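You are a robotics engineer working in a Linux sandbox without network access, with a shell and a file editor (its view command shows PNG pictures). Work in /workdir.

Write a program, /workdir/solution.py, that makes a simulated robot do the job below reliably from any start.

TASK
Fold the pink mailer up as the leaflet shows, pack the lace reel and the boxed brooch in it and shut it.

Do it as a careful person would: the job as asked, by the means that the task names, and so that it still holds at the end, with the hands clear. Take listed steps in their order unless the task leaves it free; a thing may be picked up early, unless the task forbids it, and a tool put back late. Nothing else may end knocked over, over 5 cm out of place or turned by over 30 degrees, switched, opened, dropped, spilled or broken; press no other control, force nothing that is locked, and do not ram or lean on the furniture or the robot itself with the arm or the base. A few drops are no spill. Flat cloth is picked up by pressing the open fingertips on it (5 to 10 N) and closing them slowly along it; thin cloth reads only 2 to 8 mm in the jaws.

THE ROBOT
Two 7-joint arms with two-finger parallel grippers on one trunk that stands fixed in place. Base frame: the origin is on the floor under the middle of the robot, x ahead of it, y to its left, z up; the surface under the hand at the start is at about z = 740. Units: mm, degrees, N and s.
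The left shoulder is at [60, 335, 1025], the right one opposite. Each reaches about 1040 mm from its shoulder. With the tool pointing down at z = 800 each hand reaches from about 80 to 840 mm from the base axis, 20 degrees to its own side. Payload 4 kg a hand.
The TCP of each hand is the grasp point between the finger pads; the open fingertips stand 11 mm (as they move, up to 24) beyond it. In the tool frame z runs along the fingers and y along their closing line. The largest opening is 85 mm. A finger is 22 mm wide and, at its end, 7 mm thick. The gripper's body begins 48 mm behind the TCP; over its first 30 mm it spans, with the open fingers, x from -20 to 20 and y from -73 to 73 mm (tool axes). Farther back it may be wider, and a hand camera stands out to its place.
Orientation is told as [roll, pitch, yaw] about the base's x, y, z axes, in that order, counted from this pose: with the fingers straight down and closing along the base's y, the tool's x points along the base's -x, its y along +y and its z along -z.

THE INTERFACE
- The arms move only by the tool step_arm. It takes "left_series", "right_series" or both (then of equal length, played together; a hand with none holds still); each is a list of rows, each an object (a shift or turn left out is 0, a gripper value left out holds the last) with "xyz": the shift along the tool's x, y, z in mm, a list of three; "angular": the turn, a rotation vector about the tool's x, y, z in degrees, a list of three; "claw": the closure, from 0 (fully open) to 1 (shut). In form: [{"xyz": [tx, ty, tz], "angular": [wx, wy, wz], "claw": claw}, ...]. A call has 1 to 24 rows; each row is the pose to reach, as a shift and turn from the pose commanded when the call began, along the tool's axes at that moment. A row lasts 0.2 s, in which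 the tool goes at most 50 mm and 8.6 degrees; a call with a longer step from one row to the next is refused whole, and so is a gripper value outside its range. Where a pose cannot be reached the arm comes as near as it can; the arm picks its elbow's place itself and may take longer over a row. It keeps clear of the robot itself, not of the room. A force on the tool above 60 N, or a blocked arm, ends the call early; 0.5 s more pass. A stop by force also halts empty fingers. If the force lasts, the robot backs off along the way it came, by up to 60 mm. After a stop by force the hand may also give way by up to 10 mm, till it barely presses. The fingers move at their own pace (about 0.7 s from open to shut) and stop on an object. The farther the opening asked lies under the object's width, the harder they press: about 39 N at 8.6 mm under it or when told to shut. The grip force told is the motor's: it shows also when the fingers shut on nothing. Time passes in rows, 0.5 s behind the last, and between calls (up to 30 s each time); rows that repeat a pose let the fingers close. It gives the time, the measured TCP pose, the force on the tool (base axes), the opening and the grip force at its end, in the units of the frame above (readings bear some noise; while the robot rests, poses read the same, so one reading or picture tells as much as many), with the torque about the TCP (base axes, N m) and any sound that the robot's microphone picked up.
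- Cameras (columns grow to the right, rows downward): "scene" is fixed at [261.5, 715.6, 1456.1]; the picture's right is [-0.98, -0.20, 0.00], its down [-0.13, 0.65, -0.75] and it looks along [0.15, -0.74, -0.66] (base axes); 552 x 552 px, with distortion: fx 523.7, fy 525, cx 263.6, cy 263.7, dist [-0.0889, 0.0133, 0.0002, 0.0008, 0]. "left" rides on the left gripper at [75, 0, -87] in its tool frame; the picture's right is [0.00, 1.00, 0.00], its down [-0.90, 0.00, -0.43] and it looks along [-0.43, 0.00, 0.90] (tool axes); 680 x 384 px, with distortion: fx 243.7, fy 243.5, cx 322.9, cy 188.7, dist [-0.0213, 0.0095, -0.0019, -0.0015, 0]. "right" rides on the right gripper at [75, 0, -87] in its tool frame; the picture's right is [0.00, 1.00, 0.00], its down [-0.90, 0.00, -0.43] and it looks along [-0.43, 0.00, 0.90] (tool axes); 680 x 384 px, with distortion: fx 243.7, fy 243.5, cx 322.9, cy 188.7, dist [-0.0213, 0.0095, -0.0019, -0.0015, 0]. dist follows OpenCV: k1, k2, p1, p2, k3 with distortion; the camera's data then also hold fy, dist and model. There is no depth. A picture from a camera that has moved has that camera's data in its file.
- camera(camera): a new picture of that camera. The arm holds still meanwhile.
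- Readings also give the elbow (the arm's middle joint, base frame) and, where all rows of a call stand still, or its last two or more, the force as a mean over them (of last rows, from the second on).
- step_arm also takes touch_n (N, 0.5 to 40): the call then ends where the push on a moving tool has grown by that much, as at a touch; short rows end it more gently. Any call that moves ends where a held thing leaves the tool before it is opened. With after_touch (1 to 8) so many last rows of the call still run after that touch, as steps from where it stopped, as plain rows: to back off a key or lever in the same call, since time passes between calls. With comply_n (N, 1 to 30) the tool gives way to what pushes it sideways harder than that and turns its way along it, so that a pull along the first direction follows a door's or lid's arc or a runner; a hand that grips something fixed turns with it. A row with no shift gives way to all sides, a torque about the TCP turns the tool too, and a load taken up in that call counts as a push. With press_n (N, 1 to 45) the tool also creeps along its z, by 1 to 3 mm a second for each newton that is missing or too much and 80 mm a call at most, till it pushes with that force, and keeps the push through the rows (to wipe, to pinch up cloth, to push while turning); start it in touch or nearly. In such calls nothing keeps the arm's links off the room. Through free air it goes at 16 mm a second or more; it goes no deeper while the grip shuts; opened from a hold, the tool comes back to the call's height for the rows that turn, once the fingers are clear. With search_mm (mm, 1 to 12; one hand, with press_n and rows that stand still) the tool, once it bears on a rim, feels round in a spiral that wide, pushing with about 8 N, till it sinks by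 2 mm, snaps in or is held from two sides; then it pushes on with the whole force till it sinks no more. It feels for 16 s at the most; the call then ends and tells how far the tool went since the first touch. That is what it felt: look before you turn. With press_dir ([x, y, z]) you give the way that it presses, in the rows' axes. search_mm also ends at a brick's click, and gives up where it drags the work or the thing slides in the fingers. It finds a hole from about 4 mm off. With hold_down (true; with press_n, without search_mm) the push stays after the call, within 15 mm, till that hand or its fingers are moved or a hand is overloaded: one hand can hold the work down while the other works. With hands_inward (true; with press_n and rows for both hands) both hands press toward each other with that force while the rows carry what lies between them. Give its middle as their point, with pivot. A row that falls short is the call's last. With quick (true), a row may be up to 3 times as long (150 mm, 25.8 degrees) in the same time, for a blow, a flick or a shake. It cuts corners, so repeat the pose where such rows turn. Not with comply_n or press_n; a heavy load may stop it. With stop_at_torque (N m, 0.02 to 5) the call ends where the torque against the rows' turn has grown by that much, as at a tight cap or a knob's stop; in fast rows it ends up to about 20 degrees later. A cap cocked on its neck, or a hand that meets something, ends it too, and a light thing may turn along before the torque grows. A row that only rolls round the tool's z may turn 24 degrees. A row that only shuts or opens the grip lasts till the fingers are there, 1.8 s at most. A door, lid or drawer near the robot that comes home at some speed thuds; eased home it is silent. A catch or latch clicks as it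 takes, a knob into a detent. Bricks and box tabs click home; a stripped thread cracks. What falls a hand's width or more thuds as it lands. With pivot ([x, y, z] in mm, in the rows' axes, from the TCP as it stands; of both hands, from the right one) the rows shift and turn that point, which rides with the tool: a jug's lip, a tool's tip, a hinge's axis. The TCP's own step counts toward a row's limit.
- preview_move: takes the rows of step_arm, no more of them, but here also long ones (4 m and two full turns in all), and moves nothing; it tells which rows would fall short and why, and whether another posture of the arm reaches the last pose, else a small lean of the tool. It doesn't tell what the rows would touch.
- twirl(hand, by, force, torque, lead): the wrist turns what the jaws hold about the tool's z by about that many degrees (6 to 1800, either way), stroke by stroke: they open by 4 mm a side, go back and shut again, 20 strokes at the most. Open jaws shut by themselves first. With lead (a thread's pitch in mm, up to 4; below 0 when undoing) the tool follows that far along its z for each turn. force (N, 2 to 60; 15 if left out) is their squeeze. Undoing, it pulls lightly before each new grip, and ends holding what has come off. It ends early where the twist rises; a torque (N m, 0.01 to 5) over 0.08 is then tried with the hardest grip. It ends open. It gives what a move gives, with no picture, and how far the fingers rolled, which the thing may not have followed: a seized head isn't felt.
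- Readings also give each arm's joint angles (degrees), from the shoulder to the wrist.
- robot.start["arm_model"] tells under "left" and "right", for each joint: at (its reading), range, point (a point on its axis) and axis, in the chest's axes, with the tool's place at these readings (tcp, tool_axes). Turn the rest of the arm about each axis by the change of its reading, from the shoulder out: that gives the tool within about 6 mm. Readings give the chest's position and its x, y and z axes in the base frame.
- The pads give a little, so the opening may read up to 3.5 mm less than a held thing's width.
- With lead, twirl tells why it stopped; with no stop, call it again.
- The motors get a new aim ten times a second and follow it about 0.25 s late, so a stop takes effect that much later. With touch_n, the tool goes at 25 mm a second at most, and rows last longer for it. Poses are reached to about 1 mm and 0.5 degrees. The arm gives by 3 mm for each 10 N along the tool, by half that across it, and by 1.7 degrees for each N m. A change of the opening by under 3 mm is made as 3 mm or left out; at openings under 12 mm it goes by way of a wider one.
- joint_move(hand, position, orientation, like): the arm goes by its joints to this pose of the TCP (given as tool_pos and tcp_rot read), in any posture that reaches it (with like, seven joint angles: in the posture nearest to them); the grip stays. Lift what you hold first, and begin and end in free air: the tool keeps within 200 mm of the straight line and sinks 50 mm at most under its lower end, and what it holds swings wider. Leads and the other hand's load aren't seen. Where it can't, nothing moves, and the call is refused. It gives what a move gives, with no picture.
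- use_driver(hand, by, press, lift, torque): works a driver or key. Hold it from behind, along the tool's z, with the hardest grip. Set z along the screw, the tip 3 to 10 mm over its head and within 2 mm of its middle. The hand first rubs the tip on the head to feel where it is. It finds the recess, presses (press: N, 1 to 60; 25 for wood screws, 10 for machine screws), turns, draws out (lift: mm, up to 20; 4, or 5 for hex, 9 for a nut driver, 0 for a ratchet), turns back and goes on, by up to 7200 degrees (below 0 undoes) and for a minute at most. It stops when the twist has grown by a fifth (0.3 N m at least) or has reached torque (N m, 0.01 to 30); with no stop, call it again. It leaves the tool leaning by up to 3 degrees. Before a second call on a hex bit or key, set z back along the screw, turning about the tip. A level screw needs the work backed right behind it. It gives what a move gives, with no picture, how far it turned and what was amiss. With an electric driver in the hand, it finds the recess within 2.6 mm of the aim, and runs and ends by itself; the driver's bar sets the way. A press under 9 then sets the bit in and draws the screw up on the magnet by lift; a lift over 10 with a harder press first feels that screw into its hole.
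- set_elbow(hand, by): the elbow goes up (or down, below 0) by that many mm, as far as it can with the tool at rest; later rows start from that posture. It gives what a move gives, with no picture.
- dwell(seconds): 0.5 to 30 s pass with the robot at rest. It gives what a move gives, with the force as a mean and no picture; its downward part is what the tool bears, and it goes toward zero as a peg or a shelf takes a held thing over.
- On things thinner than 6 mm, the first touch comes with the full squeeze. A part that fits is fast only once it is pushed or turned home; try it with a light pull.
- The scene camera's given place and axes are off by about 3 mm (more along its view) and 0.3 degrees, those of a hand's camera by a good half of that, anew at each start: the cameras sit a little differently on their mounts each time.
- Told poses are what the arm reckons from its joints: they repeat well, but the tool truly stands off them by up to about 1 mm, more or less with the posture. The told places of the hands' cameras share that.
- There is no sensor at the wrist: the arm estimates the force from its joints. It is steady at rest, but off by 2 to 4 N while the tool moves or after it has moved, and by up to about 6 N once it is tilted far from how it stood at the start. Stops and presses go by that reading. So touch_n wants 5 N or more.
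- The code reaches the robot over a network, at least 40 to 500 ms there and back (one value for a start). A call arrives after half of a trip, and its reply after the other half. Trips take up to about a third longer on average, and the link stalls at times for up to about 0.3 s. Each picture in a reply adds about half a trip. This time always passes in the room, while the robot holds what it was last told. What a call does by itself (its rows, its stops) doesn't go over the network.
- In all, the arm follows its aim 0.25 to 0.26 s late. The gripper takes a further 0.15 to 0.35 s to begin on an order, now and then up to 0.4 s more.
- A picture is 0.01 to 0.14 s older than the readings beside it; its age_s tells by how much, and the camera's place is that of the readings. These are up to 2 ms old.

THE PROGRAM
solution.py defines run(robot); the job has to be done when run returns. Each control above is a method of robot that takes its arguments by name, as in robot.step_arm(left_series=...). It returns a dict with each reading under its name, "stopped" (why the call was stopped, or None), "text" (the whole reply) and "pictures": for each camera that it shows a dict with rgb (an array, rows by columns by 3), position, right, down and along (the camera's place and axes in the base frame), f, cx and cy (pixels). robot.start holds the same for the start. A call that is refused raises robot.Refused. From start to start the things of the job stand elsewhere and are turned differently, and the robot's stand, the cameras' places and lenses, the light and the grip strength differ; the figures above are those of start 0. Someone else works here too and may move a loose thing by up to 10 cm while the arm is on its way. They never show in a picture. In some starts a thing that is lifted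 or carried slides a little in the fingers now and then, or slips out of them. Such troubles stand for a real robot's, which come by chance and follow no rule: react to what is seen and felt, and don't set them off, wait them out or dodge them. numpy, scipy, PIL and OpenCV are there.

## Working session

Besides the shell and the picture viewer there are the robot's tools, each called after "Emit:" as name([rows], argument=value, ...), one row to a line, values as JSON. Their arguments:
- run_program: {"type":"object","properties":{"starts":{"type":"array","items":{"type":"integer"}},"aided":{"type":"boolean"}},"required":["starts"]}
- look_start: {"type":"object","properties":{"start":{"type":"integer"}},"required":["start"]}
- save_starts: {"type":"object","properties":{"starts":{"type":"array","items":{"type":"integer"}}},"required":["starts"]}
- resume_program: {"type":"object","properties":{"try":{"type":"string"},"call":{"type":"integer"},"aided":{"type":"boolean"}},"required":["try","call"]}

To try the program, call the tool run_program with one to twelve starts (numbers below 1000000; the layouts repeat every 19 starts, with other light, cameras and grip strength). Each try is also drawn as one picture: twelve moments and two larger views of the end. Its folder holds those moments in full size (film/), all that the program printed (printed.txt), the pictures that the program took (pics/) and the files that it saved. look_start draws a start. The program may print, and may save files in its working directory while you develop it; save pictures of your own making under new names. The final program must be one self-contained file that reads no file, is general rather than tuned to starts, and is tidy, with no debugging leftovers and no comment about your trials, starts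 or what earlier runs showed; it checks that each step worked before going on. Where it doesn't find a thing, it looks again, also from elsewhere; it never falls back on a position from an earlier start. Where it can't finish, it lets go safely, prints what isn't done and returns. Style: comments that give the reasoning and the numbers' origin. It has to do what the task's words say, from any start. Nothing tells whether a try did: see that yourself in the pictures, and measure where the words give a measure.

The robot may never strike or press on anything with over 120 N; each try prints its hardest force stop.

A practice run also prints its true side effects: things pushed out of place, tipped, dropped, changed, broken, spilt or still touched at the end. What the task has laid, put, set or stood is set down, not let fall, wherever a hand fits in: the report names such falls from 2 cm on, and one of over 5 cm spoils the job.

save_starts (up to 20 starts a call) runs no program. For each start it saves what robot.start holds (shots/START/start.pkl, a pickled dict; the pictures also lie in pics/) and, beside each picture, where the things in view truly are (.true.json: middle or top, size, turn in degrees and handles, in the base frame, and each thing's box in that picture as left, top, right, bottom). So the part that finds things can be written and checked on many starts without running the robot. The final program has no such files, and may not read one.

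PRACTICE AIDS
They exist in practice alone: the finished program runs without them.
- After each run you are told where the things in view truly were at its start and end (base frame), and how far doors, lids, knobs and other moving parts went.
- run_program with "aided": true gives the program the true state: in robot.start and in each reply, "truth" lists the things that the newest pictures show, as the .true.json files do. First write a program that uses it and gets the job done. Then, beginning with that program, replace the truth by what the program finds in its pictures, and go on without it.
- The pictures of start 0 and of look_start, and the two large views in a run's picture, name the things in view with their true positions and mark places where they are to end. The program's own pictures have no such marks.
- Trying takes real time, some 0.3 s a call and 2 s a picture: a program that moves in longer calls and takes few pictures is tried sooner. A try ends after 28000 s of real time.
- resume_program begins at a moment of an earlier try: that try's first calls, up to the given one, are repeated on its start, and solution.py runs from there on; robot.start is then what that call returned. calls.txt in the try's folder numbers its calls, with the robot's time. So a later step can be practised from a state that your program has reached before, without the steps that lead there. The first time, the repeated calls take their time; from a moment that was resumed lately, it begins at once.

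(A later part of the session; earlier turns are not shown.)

```bash
cd /workdir && cat src/p5_fold.py
```

```text
    # -- The back wall and the front wall -----------------------------------------------------------

    def lifting(self, x, z, lean):
        """Waypoint of the lifter's shut fingers, with the tips' edge that faces the card at x, z.
        They lean back, so that the card's edge rests on them, and stay clear of its thumb notch."""
        return self.frame.tip((x, self.lifter * 26, z), ry(-lean) @ DOWN, at=(-11, 0, TIP))

    def holding(self, x, y, z, slant=(52, 90, 8)):
        """Waypoint of the other hand's shut fingers, z above the table and y to their own side."""
        s = -self.lifter
        return self.frame.touch((x, s * y, z), UP, from_side(s, *slant))

    def crease_back(self):
        """Hold the back wall down, swing the base up by the overhanging edge, and tip the blank
        back on its base: the back wall and the lid then stand off the table."""
        arms, lifter, holder = self.arms, self.lifter, -self.lifter
        reach = END_X + 113.5  # from the back crease to the front edge

        def under_edge(angle, lean):  # 20 mm deep, and 3 mm into the card so that it grips
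            x = END_X - reach * cos(angle) + 20 * sin(lean) / cos(lean) + 3
            return self.lifting(x, reach * sin(angle) - 20, lean)

        def on_face(angle, lean):
            return self.lifting(END_X - 146 * cos(angle) - CARD / 2 * sin(angle), 146 * sin(angle), lean)

        def on_top(angle, radius=140):
            place = (END_X + 4 - radius * cos(angle), lifter * 26, radius * sin(angle) + 4)
            return self.frame.tip(place, DOWN, at=(11, 0, TIP))

        self.bend_wrist(lifter, POSTURE_NEAR)
        if not self.overhang:
            return self.crease_on_table()
        arms.move({holder: [self.holding(92, y, z, BEHIND) for y, z in ((60, 60), (10, 25), (10, 5))],
                   lifter: [self.lifting(x, z, 12) for x, z in ((-128, 50), (-122, 25), (-119, -20))]})
        arms.press(holder, 20)
        arms.move({lifter: [under_edge(*stop) for stop in ((0, 12), (4, 12), (10, 12), (20, 14), (32, 18))]}, mm=25)
        arms.move({lifter: [under_edge(45, 22), *(on_face(angle, 24) for angle in (60, 75, 88, 96, 96, 96, 96)),
                            on_face(80, 20), on_face(62, 16), on_face(45, 12), self.lifting(-75, 165, 0)]})
        arms.move({holder: [self.holding(92, 40, 35, BEHIND), self.holding(60, 150, 130)],
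                   lifter: [self.lifting(-75, 165, 0), on_top(70, 165)]})
        arms.move({lifter: [*(on_top(angle) for angle in (56, 42, 28, 14, 3)), self.lifting(-60, 130, 0)]})
        self.angles['back'] = 40
        return self.sight(HAND, {'back': 10, 'lid': 5, 'front': 5}).angles['back'] > 22

    def crease_on_table(self):
        """The same with no overhang. One open pad pushes on the front edge with about 9 N and lifts it
        by friction. It may slip, but each lift leaves the edge a little higher, until the pad goes
        under it. The jaws then pinch the front wall and set the base down, which creases that wall too."""
        arms, s, holder = self.arms, self.lifter, -self.lifter
        reach = END_X + 113.5

        def pad(angle, radius, lean, gap=85):
            """The near pad's tip at this angle and radius about the back crease's foot."""
            place = vec(END_X, s * 40, -0.3) + radius * leaning(90 - angle)
            return self.frame.tip(place, ry(-lean) @ from_side(s, 90), gap, at=(0, s * gap / 2, tip_reach(gap)))

        def on_wall(angle, gap=0, z=30):
            """The jaws round the upright front wall, z above its crease, with the base at this angle."""
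            return self.frame.tip(vec(END_X, s * 40, z + CARD / 2) + 2 * END_X * leaning(90 - angle), from_side(s, 90), gap)

        retreat = [self.holding(92, 10, 12, BEHIND), self.holding(92, 40, 35, BEHIND), self.holding(60, 150, 130)]
        arms.move({holder: [self.holding(92, y, z, BEHIND) for y, z in ((60, 60), (10, 25), (10, 5))],
                   s: [pad(angle, radius, 3) for angle, radius in ((28, 200), (12, 180), (3, reach + 9))]})
        arms.press(holder, 30)
        # The lean keeps the far pad off the base; the hand turns with the card, or the edge would roll off.
        for peak, lean, push in ((24, 3, 7), (30, 8, 7.5), (34, 13, 8)):
            arms.move({s: [pad(3, reach + 9, lean), pad(0, reach + 5, lean), pad(0, reach - push, lean)]}, mm=5)
            arms.move({s: [pad(angle, reach - push, lean - angle) for angle in (2, *range(6, peak, 4), peak, peak, peak)]}, mm=3)
            arms.move({s: [pad(0.45 * peak, reach - push / 2, lean - 0.45 * peak), pad(0.3 * peak, reach + 9, lean)]}, mm=6)
        arms.move({s: [pad(3, reach + 12, 22), pad(1, reach + 5, 22), pad(1, 153, 22)]}, mm=10)
        arms.move({s: [pad(*stop) for stop in ((6, 150, 22), (14, 148, 22), (28, 145, 22), (42, 143, 22, 70),
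                                               (60, 144, 22, 60), (75, 140, 14, 45), (89, 134, 0, 30))] + [on_wall(90)]}, mm=20)
        if not self.pinched(s):
            arms.move({s: [on_wall(90, 85), on_wall(60, 85, 100)], holder: retreat})
            self.sight(HAND, {'back': 10})
            return False
        arms.wait(2)
        arms.move({s: [on_wall(angle) for angle in (75, 60, 48)]}, mm=20)
        arms.move({holder: retreat})
        arms.move({s: [on_wall(angle) for angle in (36, 24, 12, 1)]}, mm=20)
        arms.move({s: [on_wall(0, 60)] * 3 + [on_wall(0, 60, 100), self.lifting(-60, 130, 0)]})
        self.frame = self.frame.shifted(20, 0)  # the wall springs back against the near pad
        self.angles.update({'back': 40, 'front': 44})
        return self.sight(HAND, {'back': 10, 'lid': 5, 'front': 10}).angles['back'] > 22

    def fold_front(self):
        """Hold the base down and bend the front wall far over. Its ears land on the side walls and
        are bent outward, which takes about 17 N."""
        arms, lifter, holder = self.arms, self.lifter, -self.lifter

        def under_edge(angle):
            return self.lifting(-END_X - 62 * cos(angle) + 9, 62 * sin(angle) - 20, 12)

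        def on_face(angle, rise=80, radius=52, deeper=0):
            place = vec(-END_X - radius * cos(angle), lifter * 26, CARD / 2 + radius * sin(angle) - deeper)
            return self.frame.touch(place, (-sin(angle), 0, -cos(angle)), ry(-8) @ from_side(lifter, rise, 90), CARD / 2)

        self.bend_wrist(lifter, POSTURE_NEAR)
        first = 0 if self.overhang else 26
        arms.move({holder: [self.holding(24, y, z) for y, z in ((60, 60), (15, 25), (15, 5))],
                   lifter: [self.lifting(x, z, 12) for x, z in ((-120, 80), (-122, 20), (-119, 62 * sin(first) - 20))]})
        arms.press(holder, 30)
        arms.move({lifter: [under_edge(angle) for angle in (0, 0, 8, 16, 26, 38, 50) if angle >= first]}, mm=20)
        arms.move({lifter: [on_face(65, 90, 44), on_face(80, 88, 48), on_face(100, 85, 50), on_face(120),
                            on_face(140, 78, deeper=2)]}, mm=25)
        arms.move({lifter: [on_face(152, 78, deeper=8), *[on_face(160, 78, deeper=10)] * 15, on_face(150), on_face(135)]}, mm=6)
        arms.move({lifter: [*(on_face(angle) for angle in (110, 90, 70)),
                            self.frame.tip((-85, lifter * 26, 90), from_side(lifter, 80, 90))]})
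        self.mind_wrist(lifter)
        arms.move({lifter: [self.frame.tip((-20, lifter * 130, 140), from_side(lifter, 60, 45), 50)]})
        self.angles.update({'front': 92, ('front ear', LEFT): -42, ('front ear', RIGHT): -42})
        return self.sight([lifter], {'front': 15, 'back': 10}).angles['front'] > 70

    def pinched(self, s):
        """Shut the jaws, and tell whether one thickness of card is between them."""
        self.arms.move({s: [(None, None, 0)] * 5})
        return 1.5 < self.arms.gap(s) < 5

    def bear_down(self, s, newtons=20):
        """Press the mailer on the table by a pinched wall. The pads slide from about the grip force
        on, unless a fingertip stands on the base. The push tips the hand up by a degree, which
        would lift the far side, so the hand dips against that."""
        if self.arms.pose(s)[0][2] > TABLE_Z + 30:
            newtons = min(newtons, 0.65 * self.arms.squeeze(s))
        self.arms.press(s, newtons, turn=rx(s * newtons / 18))

    def hold_back_wall(self):
        """Slide the open jaws over the back wall's flat ear, raise the wall and pinch it. That hand
        then holds the mailer, and keeps the wall square, which the side wall needs to roll over.
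        The inner fingertip stands on the base; at this slant the hand's body just clears the side
        flap, and its camera the wing."""
        arms, s, holder = self.arms, self.lifter, -self.lifter

        def astride(angle, x, y, gap, z=32):
            axes = ry(90 - angle) @ from_side(s, 23)
            return self.frame.tip((END_X + x, s * y, z), axes, gap, at=(0, 0, tip_reach(gap)))

        arms.move({s: [self.frame.tip((20, s * 150, 120), from_side(s, 45, 15), 50),
                       self.frame.tip((76, s * 170, 90), from_side(s, 30, -18), 50), astride(70, 28, 150, 50)],
                   holder: [self.holding(20, 18, 14), self.holding(-24, 30, 12), self.holding(-24, 30, 4)]})
        arms.press(holder, 20)
        arms.move({s: [astride(70, 28, 90, 50)]})
        arms.move({s: [astride(74, 5, 88, 50), astride(80, -12, 76, 50), astride(90, -21, 66, 50)]}, mm=15)
        arms.move({s: [astride(90, -14, 66, 34, 24), astride(90, -6, 66, 18, 17), astride(90, 0, 66, 0, 13)]})
        if not self.pinched(s):
            arms.grip(s, 50)
            arms.move({s: [astride(90, 0, 150, 50)]})
            self.sight([s], {'back': 10})
            return False
        arms.move({holder: [self.holding(-22, 60, 60), self.frame.tip((20, holder * 150, 130), from_side(holder, 45, 45, 8))]})
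        self.angles['back'] = 90
        return True

    def move_in(self):
        """Drag the mailer from the edge to where both wrists have room to come from the sides."""
        arms, s, old = self.arms, self.lifter, self.frame
        self.frame = Frame(max(np.polyval(self.edge, old.y) + 120, 430), old.y, 0)
        position, axes = arms.pose(s)
        end = self.frame.point(old.local(position)), self.frame.axes @ old.axes.T @ axes
        arms.move({s: [(position + vec(0, 0, 1.5), axes, 0), (end[0] + vec(0, 0, 1.5), end[1], 0), (*end, 0)],
                   -s: [(None, None, 0), self.side_post(-s)]}, mm=30)
        self.bear_down(s)
        self.sight([-s], {'front': 10, 'lid': 5})
        return 1.5 < arms.gap(s) < 5

    # -- Ears and side walls ------------------------------------------------------------------------

    def swing_flap(self, s, end, crease_y, z, axes, peak, start_x=84, longer=0, hold=0):
        """Carry a flap of the wall at this end (+1 back, -1 front) round its upright crease with the
        shut fingers, and go out the same way: farther out, its tip would catch on the pads.
        A crease yields to 5 N, so more than that at the peak tells that the fingers got stuck."""
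        arms = self.arms

        def at(x, y, higher=0):
            return self.frame.tip((end * x, s * y, z + higher), axes)

        def behind(angle):
            radius = longer + np.interp(angle, (10, 85, 110, 165), (35, 30, 39, 39))
            place = (end * (END_X + 1 - radius * sin(angle)), s * (crease_y + radius * cos(angle)), z)
            return self.frame.touch(place, (end * cos(angle), s * sin(angle), 0), axes, CARD / 2)

        angles = [angle for angle in (10, 35, 60, 85, 110, 130, 150) if angle < peak] + [peak]
        arms.move({s: [at(start_x, 150, 11), at(start_x - 2, 112), *map(behind, angles)]}, mm=30)
        free = arms.load(s) < 14
        if hold:
            arms.wait(hold)
        arms.move({s: [*(behind(angle) for angle in angles[:3:-1] + [100]), at(21, crease_y + 26), at(21, 145, 8)]}, mm=30)
        return free

    def poking(self, s, x):
        """Waypoints that push the ear at x in to 100 degrees. It then rests at the top of its
        friction's range; under 75 degrees its foot would stand on the side wall and lock it."""
        return [self.frame.tip((x, s * y, z), from_side(s, 28)) for y, z in ((135, 22), (100, 17), (81, 17), (135, 22))]

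    def fold_ears(self, s):
        """The ears are pushed at their feet: higher up, the push would tip their wall."""
        arms = self.arms
        self.mind_elbow(s)
        for name, end, swing, start_x in (('back ear', 1, -16, 84), ('front ear', -1, 10, 112)):
            if self.angles.get((name, s), 0) < 60:
                free = self.swing_flap(s, end, EAR_Y, 16.5, from_side(s, 28, 0, swing), 165, start_x, hold=0.5)
                self.angles[name, s] = 84 if free else 45
                if not free:
                    break
        arms.move({s: [self.side_post(s)]})
        ears = [(name, s) for name in ('back ear', 'front ear')]
        seen = self.sight([s], {'front': 3, **{ear: 15 for ear in ears if self.angles[ear] > 60}})
        if any(seen.angles[ear] < 60 for ear in ears):
            return False
        # The hand has brushed the back ear while at the front one. And until the first side wall
        # is up, the front wall isn't held and has sunk back a little.
        stops = ((-84, 130), (-84, 66), (-66, 66), (-60, 66), (-60, 66), (-74, 66), (-74, 150)) if s != self.lifter else ()
        arms.move({s: [self.frame.tip((20, s * 150, 40), from_side(s, 28)), *self.poking(s, 20),
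                       *(self.frame.tip((x, s * y, 42), from_side(s, 28)) for x, y in stops)]})
        self.angles['front'] = 90
        return True

    def raise_side(self, s):
        """The holder tips the mailer so that a finger gets under the side flap. The finger raises
        it till the outer wall lies on the ears, and goes on to break the crease at the wall's top."""
        arms, holder = self.arms, -s
        arms.clicks = 0  # the next one is this side's tab

        def at(y, z, rise):
            return self.frame.tip((-22, s * y, z), from_side(s, rise))

        def behind(angle, radius, rise, slope):
            """At this angle and radius about the foot crease, against card of this slope."""
            place = (-22, s * (SIDE_Y + radius * cos(angle)), CARD / 2 + radius * sin(angle))
            return self.frame.touch(place, (0, s * sin(slope), -cos(slope)), from_side(s, rise), CARD / 2)

        # It tips about its far edge, the other side's wall or flat flap, and so by 50 mm at the near one.
        far, tilt = (SIDE_Y, 10) if self.angles.get(('outer', holder), 0) else (214, 6.7)
        position, axes = arms.pose(holder)
        pivot, turn = self.frame.point((0, holder * far, 0)), self.frame.axes @ rx(s * tilt) @ self.frame.axes.T
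        tipped = pivot + turn @ (position + vec(0, 0, 1) - pivot), turn @ axes, 0
        arms.move({s: [at(236, 70, 36), at(228, 26, 33)], holder: [tipped]}, deg=3)
        arms.move({s: [at(194, 12, 33)]})
        arms.move({holder: [(position - vec(0, 0, 1), axes, 0)]}, deg=3)
        self.bear_down(holder)
        arms.move({s: [behind(*stop) for stop in ((25, 101, 30, 40), (40, 99, 28, 60), (55, 97, 30, 80),
                                                  (70, 95, 35, 95), (85, 93, 40, 110), (100, 91, 45, 130),
                                                  (112, 88, 50, 150), (120, 80, 60, 170), (125, 70, 65, 190))]}, mm=20)
        arms.move({s: [at(55, 85, 60), at(90, 95, 50), at(140, 90, 42), self.side_post(s)]})
        self.angles.update({('outer', s): 47, ('top', s): 45})
        seen = self.sight_creases(s, {('outer', s): 10, ('top', s): 10, ('inner', s): 5})
        if seen['outer', s] < 15:
            arms.move({s: [self.frame.tip((0, s * 140, 60), from_side(s, 28)), *self.poking(s, 20), *self.poking(s, -20),
                           self.frame.tip((0, s * 140, 60), from_side(s, 28)), self.side_post(s)]})
        return seen['outer', s] > 25 and seen['top', s] > 20

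    def roll_side(self, s):
        """One open finger raises the outer wall again, the other rolls the inner wall over the
        ears; then the jaws shut on the double wall, and a push on its top sends the tab home."""
        arms, upright = self.arms, ry(-15) @ DOWN  # the lean keeps the hand off the lid

        def outer_finger(y, z, rise, gap):
            axes = ry(-15) @ from_side(s, rise, 90)
            return self.frame.tip((-5, s * y, z), axes, gap, at=(0, s * gap / 2, tip_reach(gap)))

        def above(x, y, z, gap=0):
            return self.frame.tip((x, s * y, z), upright, gap)

        arms.move({s: [self.side_post(s)]})
        self.mind_elbow(s)
        arms.move({s: [outer_finger(205, 50, 38, 50)]})
        arms.move({s: [outer_finger(y, z, 38, 50) for y, z in ((195, 38), (165, 42), (135, 46), (110, 47), (86, 46))]}, mm=30)
        arms.move({s: [outer_finger(85.5, *stop) for stop in ((44, 60, 50), (38, 75, 45), (32, 90, 40), (27, 90, 34))]}, mm=20)
        arms.move({s: [outer_finger(85, 25, 90, 22)] * 2 + [above(-5, 80, 23)] * 5}, mm=20)
        rolled = 6 < arms.gap(s) < 13  # outer wall, ear and inner wall
        arms.move({s: [above(-5, 78, 23, 30)] * 3 + [above(-25, 78, 90, 30)]})
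        if rolled:
            arms.move({s: [above(-10, 78, 95)] * 2 + [above(0, 78, 72)]})
            arms.press(s, 14, rows=8, hold=False)
            if not arms.clicks:
                arms.press(s, 24, rows=6, hold=False)
            arms.move({s: [above(-10, 76, 100)]})
        self.mind_wrist(s)
        self.angles.update({('outer', s): 90, ('top', s): 90, ('inner', s): 90})
        return rolled and arms.clicks > 0

    def change_hands(self):
        """The free hand pinches the front wall, and the other lets go of the back wall."""
        arms, s = self.arms, -self.lifter

        def astride(y, z):
            return self.frame.tip((-END_X - 1, s * y, z), from_side(s, 60), 35)

        arms.move({s: [self.frame.tip((-30, s * 75, 125), from_side(s, 70, 45), 35), astride(44, 80), astride(20, 36)]})
        if not self.pinched(s):
            arms.grip(s, 35)
            arms.move({s: [astride(50, 90), self.side_post(s)]})
            self.sight([s], {'front': 10})
            return False
        self.bear_down(s)
        arms.release(-s, 30)
        arms.move({-s: [self.frame.tip((54, -s * 150, 38), from_side(-s, 23), 30), self.side_post(-s)]})
        self.sight([-s], {('front ear', -s): 10})
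        return True
```

```bash
cd /workdir && cat src/p6_pack.py src/p7_run.py
```

```text
    def let_go_of_box(self):
        arms, s = self.arms, -self.lifter
        arms.release(s, 35)
        arms.move({s: [self.frame.tip((-52, s * 50, 90), from_side(s, 60), 35), self.side_post(s)],
                   -s: [(None, None, None), self.side_post(-s)]})
        seen = self.sight(HAND, {'lid': 5, **{('outer', s): 5 for s in HAND}})
        self.closer = self.hand_for(self.items['round'])
        return all(abs(seen.angles['outer', s] - 90) < 12 for s in HAND)

    # -- Packing ----------------------------------------------------------------------------------

    def hand_for(self, item):
        return LEFT if self.frame.local(item.origin)[1] > 0 else RIGHT

    def plan_grasp(self, shape):
        """(hand, Frame of the thing turned to the jaws, lean) with room for the wrist and the hand.

        The jaws close across the box. The reel goes to the back of it, so that hand leans away
        from the lid. The last joint's range lets a hand turn inward only."""
        item = self.items[shape]
        s, mailer = self.hand_for(item), rim_points(self.frame, self.angles)
        if shape == 'round':
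            choices = [(s * yaw, 17) for yaw in range(0, 181, 15)]
        else:
            choices = [(s * ((s * item.yaw + 20) % 90 - 20 + more), lean) for lean in (0, 10) for more in (0, 90)]

        def want(choice):
            position, axes, _ = waypoint = self.gripping(Frame(item.x, item.y, choice[0]), shape, choice[1], 0, 0)
            hand = position + HAND_CORNERS @ axes.T
            clearance = np.linalg.norm(hand[:, None] - mailer, axis=2).min()
            return max(ROOM[0] + 10 - wrist_room(s, waypoint), 0) + 2 * max(25 - clearance, 0)

        yaw, lean = min(choices, key=want)
        return s, Frame(item.x, item.y, yaw), lean

    @staticmethod
    def gripping(place, shape, lean, z, gap, tilt=0):
        """Waypoint of the jaws round a thing that is z above this place. The tilt is about its lower
        edge on the side that the hand then leans to."""
        tips = vec(GRIP_X[shape], 0, 5 + 11 * sin(lean))  # their lowest corner 5 mm up the thing
        edge = vec(0, -np.sign(tilt) * ITEM_WIDTH / 2, 0)
        return place.tip(edge + rx(tilt) @ (tips - edge) + vec(0, 0, z), rx(tilt) @ ry(-lean) @ DOWN, gap,
                         at=(0, 0, tip_reach(ITEM_WIDTH)))

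    def spot_item(self, s, shape):
        """Note where this hand's camera shows the thing. Returns the view, or None if it isn't there."""
        view, item = self.arms.view(s), self.items[shape]
        score, place = fit_item(view, item.x, item.y, TABLE_Z + ITEM_HEIGHT, shape, reach=50)
        place = place if score > ITEM_SCORE else find_items([view]).get(shape)
        self.items[shape] = place or self.search_item(shape)
        return view if place else None

    def search_item(self, shape):
        """Look over the table from above, from several places."""
        for x, y in SURVEY:
            place = find_items(self.look_down(x, y, self.frame.y / 2)).get(shape)
            if place:
                return place
        raise Failed('the %s is not to be seen' % ITEM_NAME[shape])

    def pick_up(self, shape):
        """Returns the hand that holds the thing, its place and the hand's lean; None if it failed."""
        arms = self.arms
        s, planned, lean = self.plan_grasp(shape)
        arms.move({s: [self.gripping(planned, shape, lean, 110, 85)]})
        view, item = self.spot_item(s, shape), self.items[shape]
        if not view or item.offset(planned)[0] > 12:
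            return None
        place = Frame(item.x, item.y, planned.yaw + (wrap(item.yaw - planned.yaw, 90) if shape == 'square' else 0))
        # It may be moved at any time, and jaws that shut beside its middle would tip it over.
        rose = find_rose(view, item)
        if all(arms.move({s: [self.gripping(place, shape, lean, z, 85)]}, **options)
               and np.linalg.norm(find_rose(arms.view(s), item) - rose) < 4
               for z, options in ((28, {}), (0, {'touch_n': 10}))):
            arms.move({s: [(None, None, 44)] * 5})
            if abs(arms.gap(s) - 53) < 4:
                return s, place, lean
            arms.grip(s, 85)
        arms.move({s: [self.gripping(place, shape, lean, 110, 85)]})
        self.spot_item(s, shape)
        return None

    def pack(self, shape):
        """The hand's links are wider than the box leaves room for beside a wall, so the thing is
        tilted, set down on its inner edge and let go. It is carried low for as long as it can be."""
        arms = self.arms
        held = self.pick_up(shape)
        if not held:
            return False
        s, place, lean = held
        side = self.closer if shape == 'round' else -self.closer
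        x, y = SLOT[shape]

        def over_slot(z, gap, back=0, inward=0):
            return self.gripping(self.frame.shifted(x - back, side * (y - inward)), shape, lean, CARD + 0.5 + z, gap, side * 17)

        beside = self.frame.shifted(-20, s * 215)
        try:
            arms.move({s: [self.gripping(place, shape, lean, 15, 44), self.gripping(beside, shape, lean, 18, 44),
                           self.gripping(self.frame.shifted(-20, s * 135), shape, lean, 78, 44),
                           over_slot(75, 44, 12, 15), over_slot(40, 44, 4, 8), over_slot(14, 44)]}, carrying=True)
            arms.move({s: [over_slot(0, 44)]}, carrying=True, touch_n=8)
        except Slipped:
            self.items[shape] = Frame(*arms.pose(s)[0][:2], 0)
            if abs(self.frame.local(arms.pose(s)[0])[1]) > SIDE_Y:
                arms.move({s: [(arms.pose(s)[0] + vec(0, 0, 80), None, 85)]})
                return False
        arms.release(s, 62)
        arms.move({s: [(arms.aim[s][0] + vec(0, 0, 20), None, 62), over_slot(55, 62, 0, 8), over_slot(110, 62, 20, 8),
                       self.frame.tip((0, 0, 125), DOWN, 85)]})
        found = self.find_in_box(s, shape)
        self.mind_wrist(s)
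        arms.move({s: [self.frame.tip((-20, s * 140, 140), from_side(s, 70, 45), 85), self.side_post(s)]})
        return found

    def find_in_box(self, s, shape):
        score, place = fit_item(self.arms.view(s), *self.frame.origin[:2], TABLE_Z + CARD + ITEM_HEIGHT, shape, reach=50)
        if score > 0.4:
            self.items[shape] = place
        return score > 0.4

    # -- The lid ------------------------------------------------------------------------------------
    #
    # It has no catch: only the tuck flap's spring against the front wall keeps it shut. So that
    # flap is bent no farther than it takes to enter, and is held from its first bend until it is in.

    def hold_lid(self):
        """Slide the open jaws over a flat wing and pinch the upright lid."""
        arms, s = self.arms, -self.closer
        arms.move({side: [self.side_post(side)] for side in HAND})
        for side in HAND:
            self.mind_elbow(side)
        self.sight(HAND, {'lid': 5})

        def astride(y):
            return self.frame.tip((END_X + 0.8, s * y, 115), from_side(s, 10), 36)

        arms.move({s: [astride(160), astride(59)]})
        if not self.pinched(s):
            arms.grip(s, 36)
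            arms.move({s: [astride(160)]})
            return False
        self.bear_down(s, 15)
        return True

    def hold_wing(self):
        """Fold the other wing square and pinch it flat on the lid, as a handle to swing the lid by."""
        arms, s = self.arms, self.closer

        def astride(x, y, gap):
            return self.frame.tip((x, s * y, 125), from_side(s, 14, 0, 3), gap, at=(0, 0, tip_reach(gap)))

        arms.move({s: [self.frame.tip((40, s * 180, 125), from_side(s, 20, 0, -16))]})
        self.swing_flap(s, 1, WING_Y, 118, from_side(s, 10, 0, -16), 140, longer=2)
        arms.move({s: [astride(40, 135, 50)] * 3 + [astride(40, 90, 50), astride(40, 52, 50)]}, mm=20)
        arms.move({s: [astride(44, 52, 36), astride(48, 52, 20)] + [astride(51, 52, 0)] * 5})
        if not 4.5 < arms.gap(s) < 14:  # lid and wing, with the crease's bulge
            arms.grip(s, 36)
            arms.move({s: [astride(44, 160, 36)]})
            return False
        self.bear_down(s, 15)
        self.angles['wing', s] = 175
        return True

    def fold_wing(self):
        arms, s = self.arms, -self.closer
        if arms.gap(s) > 1:
            arms.release(s, 30)
            arms.move({s: [self.frame.tip((END_X + 0.8, s * 150, 120), from_side(s, 10), 30)]})
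        self.swing_flap(s, 1, WING_Y, 118, from_side(s, 10, 0, -16), 172, longer=2, hold=1.5)
        self.angles['wing', s] = 96
        arms.move({s: [self.frame.tip((-10, s * 200, 150), from_side(s, 30, 0, -8))]})
        return self.sight_creases(s, {('wing', s): 15})['wing', s] > 80

    def on_lid(self, lid, off=CARD / 2):
        """Waypoint of the free hand's shut, upright fingers on the lid's outside, near its front."""
        return self.frame.touch(HINGE + 78 * leaning(lid), leaning(lid - 90), DOWN, off)

    def tuck_shows(self, s, lid):
        """Whether this hand's camera shows card where the tuck flap's end is if it has sprung out."""
        view = self.arms.view(s)
        spots = HINGE + LID * leaning(lid) + 42 * leaning(lid + 60) + np.outer(np.arange(-40, 41, 5), (0, 1, 0))
        return view.sample(view.pink, view.project(self.frame.point(spots))[None]).mean() > 0.5

    def tuck_in(self):
        """One hand swings the lid while the other bends the tuck flap and leads it in behind the
        front wall; that hand then takes the lid over. It pushes close to the pinch, or the box
        would twist in the jaws."""
        arms, s, guide = self.arms, self.closer, -self.closer
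        position, axes = arms.pose(s)

        def swung(lid):
            pivot, turn = self.frame.point(HINGE), self.frame.axes @ ry(-lid) @ self.frame.axes.T
            return pivot + turn @ (position - pivot) - vec(0, 0, 1), turn @ axes, 0

        def on_tuck(lid, tuck, radius=38, off=CARD / 2):
            place = HINGE + LID * leaning(lid) + radius * leaning(lid + tuck) + vec(0, s * 15, 0)
            return self.frame.touch(place, leaning(lid + tuck - 90), DOWN, off)

        def swing(*stops, deg):
            """Returns the weight that both hands then put on the box."""
            arms.move({s: [swung(stop[0]) for stop in stops], guide: [on_tuck(*stop) for stop in stops]}, deg=deg)
            return arms.force(s)[2] + arms.force(guide)[2]

        arms.move({guide: [self.frame.tip((20, guide * 170, 230), from_side(guide, 70, 45))]})
        # The flap's tip clears the front wall from 106 degrees on; the box gives way by a few more.
        for bend in (114, 120, 126):
            arms.move({guide: [self.frame.tip((60, guide * 30, 250), DOWN), on_tuck(0, 0, 85, 14), on_tuck(0, 0, off=14),
                               *(on_tuck(0, tuck) for tuck in (0, 20, 45, 70, 92))]}, mm=30)
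            before = swing((8, 95, 42), (20, 98, 46), (35, 106, 48), (48, bend, 48), deg=5)
            for lid, stops in ((62, [(57, bend, 48), (62, bend - 2, 42)]), (65, [(65, bend - 5, 36)])):
                landed = swing(*stops, deg=3) > before + 7  # on the wall's top, it adds 10 N or more
                if landed:
                    break
            arms.move({guide: [on_tuck(lid, 108, 30, 12), on_tuck(lid, 108, -40, 12), self.on_lid(lid, 35)]})
            if not landed and not self.tuck_shows(guide, lid):
                break
            arms.move({guide: [self.frame.tip((0, guide * 30, 260), DOWN)]})
            arms.move({s: [swung(lid) for lid in (45, 30, 15, 0)]}, deg=6)
        else:
            return False
        arms.move({guide: [self.on_lid(67)]})
        arms.release(s, 16)
        arms.move({s: [(arms.aim[s][0] + self.frame.axes @ vec(-8, s * 90, 14), None, 16)]}, mm=20)
        return True

    def shut_lid(self):
        """Press the lid home, and wait while its crease takes the set."""
        arms, s = self.arms, -self.closer
        above = self.frame.tip((-20, s * 140, 160), from_side(s, 70, 45))
        if self.frame.offset(Frame(*arms.aim[s][0][:2], 0))[0] > 120:
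            arms.move({s: [above, self.on_lid(55, 40), self.on_lid(55, 10)]})
        arms.move({s: [self.on_lid(78), self.on_lid(88)]}, touch_n=12)
        arms.press(s, 10, rows=6, hold=False)
        arms.wait(3)
        arms.move({s: [self.on_lid(90, 15)]}, mm=4)
        arms.move({s: [self.on_lid(90, 70), above, self.side_post(s)], -s: [(None, None, 0)] + [self.side_post(-s)]})
        arms.wait(3)
        self.angles.update({'lid': 90, 'tuck': 90, ('wing', LEFT): 98, ('wing', RIGHT): 98})
        return self.sight(HAND, {'lid': 8}).angles['lid'] > 80

    def clear_hands(self):
        self.arms.move({s: [self.frame.tip((-30, s * 230, 230), from_side(s, 65), 85)] for s in HAND})
        return True

    def give_up(self):
        """Set down what is carried, open the jaws, and draw the hands back along their fingers."""
        arms = self.arms
        for s in HAND:
            arms.settle(s)
            if abs(arms.gap(s) - 53) < 4 and arms.squeeze(s) > 10:
                arms.move({s: [(arms.aim[s][0] - vec(0, 0, 110), None, None)]}, touch_n=8)
            arms.release(s, min(arms.gap(s) + 12, 85))
            back = arms.aim[s][0] - 80 * arms.aim[s][1][:, 2]
            arms.move({s: [(back, None, None), (vec(*back[:2], max(back[2], TABLE_Z + 200)), None, None)]}, touch_n=20)

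    def pack_reel(self):
        return self.pack('round')

    def pack_brooch(self):
        return self.pack('square')

    def first_ears(self):
        return self.fold_ears(-self.lifter)

    def first_raise(self):
        return self.raise_side(-self.lifter)

    def first_roll(self):
        return self.roll_side(-self.lifter)

    def second_ears(self):
        return self.fold_ears(self.lifter)

    def second_raise(self):
        return self.raise_side(self.lifter)

    def second_roll(self):
        return self.roll_side(self.lifter)


# (step, tries, what it does). A step tells whether it worked and can be begun again if it didn't.
STEPS = (
    (Job.survey, 1, 'find the blank and the two things'),
    (Job.place_blank, 1, 'bring the blank to the edge of the table'),
    (Job.crease_back, 3, 'crease the back wall'),
    (Job.fold_front, 3, 'fold the front wall up'),
    (Job.hold_back_wall, 3, 'fold the back wall up'),
    (Job.move_in, 1, 'move the mailer from the edge'),
    (Job.first_ears, 3, 'fold the first ears in'),
    (Job.first_raise, 3, 'raise the first side wall'),
    (Job.first_roll, 4, 'roll the first side wall over'),
    (Job.change_hands, 3, 'change hands'),
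    (Job.second_ears, 3, 'fold the other ears in'),
    (Job.second_raise, 3, 'raise the other side wall'),
    (Job.second_roll, 4, 'roll the other side wall over'),
    (Job.let_go_of_box, 1, 'check the box'),
    (Job.pack_reel, 10, 'pack the lace reel'),
    (Job.pack_brooch, 10, 'pack the boxed brooch'),
    (Job.hold_lid, 3, 'take the lid'),
    (Job.hold_wing, 3, 'fold the first wing'),
    (Job.fold_wing, 3, 'fold the other wing'),
    (Job.tuck_in, 1, 'lead the tuck flap in'),
    (Job.shut_lid, 2, 'shut the lid'),
    (Job.clear_hands, 1, 'clear the hands'),
)


def run(robot):
    job = Job(robot)
    for number, (step, tries, _) in enumerate(STEPS):
        try:
            if not any(step(job) for _ in range(tries)):
                raise Failed('its check failed')
        except (Failed, robot.Refused) as trouble:
            print('Could not %s: %s.' % (STEPS[number][2], trouble))
            print('Not done: %s.' % '; '.join(what for _, _, what in STEPS[number:]))
            with contextlib.suppress(Failed, robot.Refused):
                job.give_up()
            return
    print('The mailer is folded, packed and shut.')
```

```bash
cd /workdir && cat dev/harness.py; cat dev/S; cat dev/L; ls runs | tail -5
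```

```text
# ======================= development harness (not part of the final program) =======================
import pickle, sys, traceback, time as _time, base64
np.set_printoptions(suppress=True, precision=1, linewidth=250)
_LOG = open('log.txt', 'w')
def log(*a): print(*a, file=_LOG, flush=True)
TRUTH, RECORD, JOINTS = {}, [], []
SHORT = {'front':'fw','back':'bw','lid':'l','tuck':'tf','back ear':'be','front ear':'fe','wing':'lw','outer':'ow','top':'wt','inner':'iw'}
def short(n): return SHORT[n] if isinstance(n,str) else ('l' if n[1]>0 else 'r')+SHORT[n[0]]
def true_angles(): return {''.join(w[0] for w in n.split()[2:]): t['now'] for n, t in TRUTH.items() if 'now' in t}
def true_pose():
    m = TRUTH.get('pink mailer')
    return None if not m else vec(m['centre'][0], m['centre'][1], wrap(m['yaw'] + 90))
class Spy:
    def __init__(s, robot, n0): s.r, s.start, s.Refused, s.n, s.arms, s.prev, s.where = robot, robot.start, robot.Refused, n0, None, {}, ''; s.see(robot.start)
    def see(s, o):
        for t in o.get('truth') or []: TRUTH[t['name']] = t
    def __getattr__(s, name):
        def call(**kw):
            try: o = getattr(s.r, name)(**kw)
            except s.Refused as e: log('!! REFUSED', name, str(e)[:80], kw.get('hand'), np.round(kw.get('position', 0))); raise
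            s.n += 1; s.see(o)
            fr = [f for f in traceback.extract_stack()[:-1] if f.name not in ('move','play','view','<listcomp>','<dictcomp>','sight','wait','grip','press','call','release','pinched','bear_down','sight_creases','tuck_shows')][-1]
            if name == 'camera':
                RECORD.append((s.n, kw['camera'], {k: dict(v) for k, v in TRUTH.items()})); return o
            JOINTS.append((s.n, name, kw, {k: v for k, v in o.items() if k not in ('pictures', 'truth')}))
            A = true_angles(); ch = ' '.join('%s=%.0f' % (k, v) for k, v in sorted(A.items()) if abs(v - s.prev.get(k, 0)) >= 1.5)
            s.prev.update({k: v for k, v in A.items() if abs(v - s.prev.get(k, 0)) >= 1.5})
            txt = ''
            for h in HAND:
                if HAND[h] + '_series' in kw or name != 'step_arm':
                    e = np.linalg.norm(vec(*o[HAND[h] + '_tool_pos']) - s.arms.aim[h][0])
                    txt += ' %s F%d,%d,%d e%.0f g%.0f' % (HAND[h][0], *np.round(o[HAND[h] + '_force']), e, o[HAND[h] + '_finger_gap'])
                    if 'press_n' in kw: txt += ' z%.1f G%d' % (o[HAND[h] + '_tool_pos'][2] - 740, o[HAND[h] + '_finger_force'])
                    if wrist_room(h, s.arms.aim[h]) < 256: txt += ' NEAR'
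                    J, E = np.round(o[HAND[h] + '_joint angles']).astype(int), o[HAND[h] + '_elbow']
                    if abs(E[1]) > 600 or E[2] < 900: txt += ' ELBOW%d,%d' % (E[1], E[2])
                    if (J[5] > 0 and fr.name not in ('crease_back','fold_front','crease_on_table')) or J[5] < -114 or max(abs(J[4]), abs(J[6])) > 172 or name == 'joint_move' and kw['hand'] == HAND[h]: txt += ' J%s' % J
            txt += ''.join(' TEXT ' + l[:170] for l in o['text'].splitlines() if ':' not in l[:20] and 'joints allow' not in l and 'still pressing' not in l and not o.get('stopped'))
            m = TRUTH.get('pink mailer'); tp = true_pose()
            where = '' if tp is None else '[%d %d %d t%d]' % (*tp, m.get('tilt', 0))
            where, s.where = ('' if where == getattr(s, 'where', '') else where), where
            log('%d t%.0f %s:%d%s' % (s.n, o['time'], fr.name[:12], fr.lineno, txt), where, ch,
                ('HEARD %s' % o['heard']) if o.get('heard') else '', ('STOP %s' % o['stopped'][:80]) if o.get('stopped') else '')
            return o
        return call
def describe(job, seen):
    tp, A = true_pose(), true_angles(); f = seen.frame
    e = vec(f.x, f.y, f.yaw) - (0 if tp is None else tp); e[2] = wrap(e[2])
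    log('   sight', e, '+-', vec(*[seen.spread[k] for k in ('x','y','yaw')]), 'n%d' % seen.support,
        ' '.join('%s %.0f(%.0f)' % (short(k), seen.angles[k], A.get(short(k), np.nan)) for k in seen.spread if k not in ('x','y','yaw')))
_sight = Job.sight
def sight(self, *a, **k):
    RECORD.append(('sight', (self.frame.x, self.frame.y, self.frame.yaw), dict(self.angles), a, k, dict(self.arms.mounts)))
    seen = _sight(self, *a, **k); describe(self, seen); return seen
Job.sight = sight
_sc = Job.sight_creases
def sight_creases(self, s, free):
    r = _sc(self, s, free); A = true_angles()
    log('   creases', ' '.join('%s %.0f(%.0f)' % (short(k), r[k], A.get(short(k), np.nan)) for k in free)); return r
Job.sight_creases = sight_creases
_ts = Job.tuck_shows
def tuck_shows(self, s, lid):
    r = _ts(self, s, lid); log('   tuck_shows', r); return r
Job.tuck_shows = tuck_shows
_fit = fit_item
def fit_item(view, x, y, z, shape, reach=14):
    r = _fit(view, x, y, z, shape, reach)
    if reach > 14: log('   fit', shape, '%.2f' % r[0], vec(r[1].x, r[1].y, r[1].yaw), TRUTH.get(ITEM_NAME[shape], {}).get('centre'))
    return r
def state(job):
    F = lambda f: f and (f.x, f.y, f.yaw)
    d = {k: v for k, v in job.__dict__.items() if k not in ('arms', 'start_views', 'frame', 'items')}
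    return dict(d, frame=F(job.frame), items={k: F(v) for k, v in job.items.items()}, aim=dict(job.arms.aim), strained=set(job.arms.strained), mounts=job.arms.mounts, clicks=job.arms.clicks)
def restore(job, d):
    d = dict(d); job.arms.strained = d.pop('strained', set(HAND)); job.arms.aim, job.arms.mounts, job.arms.clicks = d.pop('aim'), d.pop('mounts'), d.pop('clicks')
    job.frame = Frame(*d.pop('frame')); job.items = {k: Frame(*v) for k, v in d.pop('items').items()}; job.__dict__.update(d)
def run(robot):
    spy = Spy(robot, FIRST_CALL); job = Job(spy); spy.arms = job.arms; STATES = {}
    if STATE: restore(job, pickle.loads(base64.b64decode(STATE)))
    try:
        for name in RUN_STEPS:
            STATES[name] = (spy.n, pickle.dumps(state(job), 2)); pickle.dump(STATES, open('states.pkl', 'wb'))
            for attempt in range(max([n for f, n, _ in STEPS if f.__name__ == name] + [1])):
                if getattr(job, name)(): break
                log('!! %s did not work' % name)
            else: raise Failed(name)
            tp = true_pose(); f = job.frame
            log('== %s done; call %d; frame %s err %s' % (name, spy.n, vec(f.x, f.y, f.yaw), None if tp is None else vec(f.x, f.y, f.yaw) - tp))
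            if name.startswith('pack') or name == 'shut_lid':
                for k, n in ITEM_NAME.items():
                    if n in TRUTH and tp is not None: log('   ', n, 'true', Frame(*tp).local(TRUTH[n]['centre']), TRUTH[n].get('yaw'), TRUTH[n].get('tilt'), 'seen', job.frame.local(job.items[k].origin), job.items[k].yaw)
            if name == 'survey': log('   edge', job.edge * (57, 1), {k: vec(v.x, v.y, v.yaw) for k, v in job.items.items()})
            if name == 'place_blank': log('   mounts', job.arms.mounts, 'lifter', job.lifter)
        STATES['end'] = (spy.n, pickle.dumps(state(job), 2)); pickle.dump(STATES, open('states.pkl', 'wb'))
        log('ALL DONE', ' '.join('%s=%.0f' % kv for kv in sorted(true_angles().items())))
    except Exception:
        log(traceback.format_exc()[-700:]); print('FAILED', sys.exc_info()[1])
    pickle.dump(RECORD, open('record.pkl', 'wb')); pickle.dump(JOINTS, open('joints.pkl', 'wb'))
#!/usr/bin/env python3
import sys,glob,re
for d in sorted(glob.glob('/workdir/runs/%s*'%sys.argv[1])):
    try: L=open(d+'/log.txt').read().splitlines()
    except Exception: continue
    print('#',d.split('/')[-1]); errs=[]; out=[]
    for i,l in enumerate(L):
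        l=l.rstrip()
        m=re.match(r' +sight \[(.*?)\].* n(\d+)',l)
        if m: errs.append('%s/%s'%(','.join('%.0f'%float(x) for x in m.group(1).split()),m.group(2))); continue
        F=[max(abs(int(v)) for v in f) for f in re.findall(r'F(-?\d+),(-?\d+),(-?\d+)',l)]
        if l.startswith('== shut_lid') : out+=[x.split('seen')[0] for x in L[i+1:i+3] if 'true' in x]
        if l.startswith('== hold_back_wall'): out.append('grip '+' '.join(re.findall(r'z[\d.]+ G\d+',''.join(L[i:i+4]))))
        if re.search(r'^!!|STOP (?!.*held thing)|TEXT|ELBOW|Error|Failed|ALL DONE|swing:.*l=6[0-3]|tuck_shows True|line \d+',l) or (F and max(F)>36) or ('take_posture' in l and int(l.split()[0])>6): out.append(l[:190])
    print('  sights',' '.join(errs)); print('\n'.join('  '+o for o in out))
#!/bin/bash
# L [run prefix] [first line]
d=$(ls -d /workdir/runs/${1}* | tail -1); echo $d; sed '/^  File/d;/^    [~^]/d' $d/log.txt | grep -v "^== " | cut -c1-190 | tail -n +${2:-1}
069_start7
070_start10
070_start15
070_start16
070_start7
```

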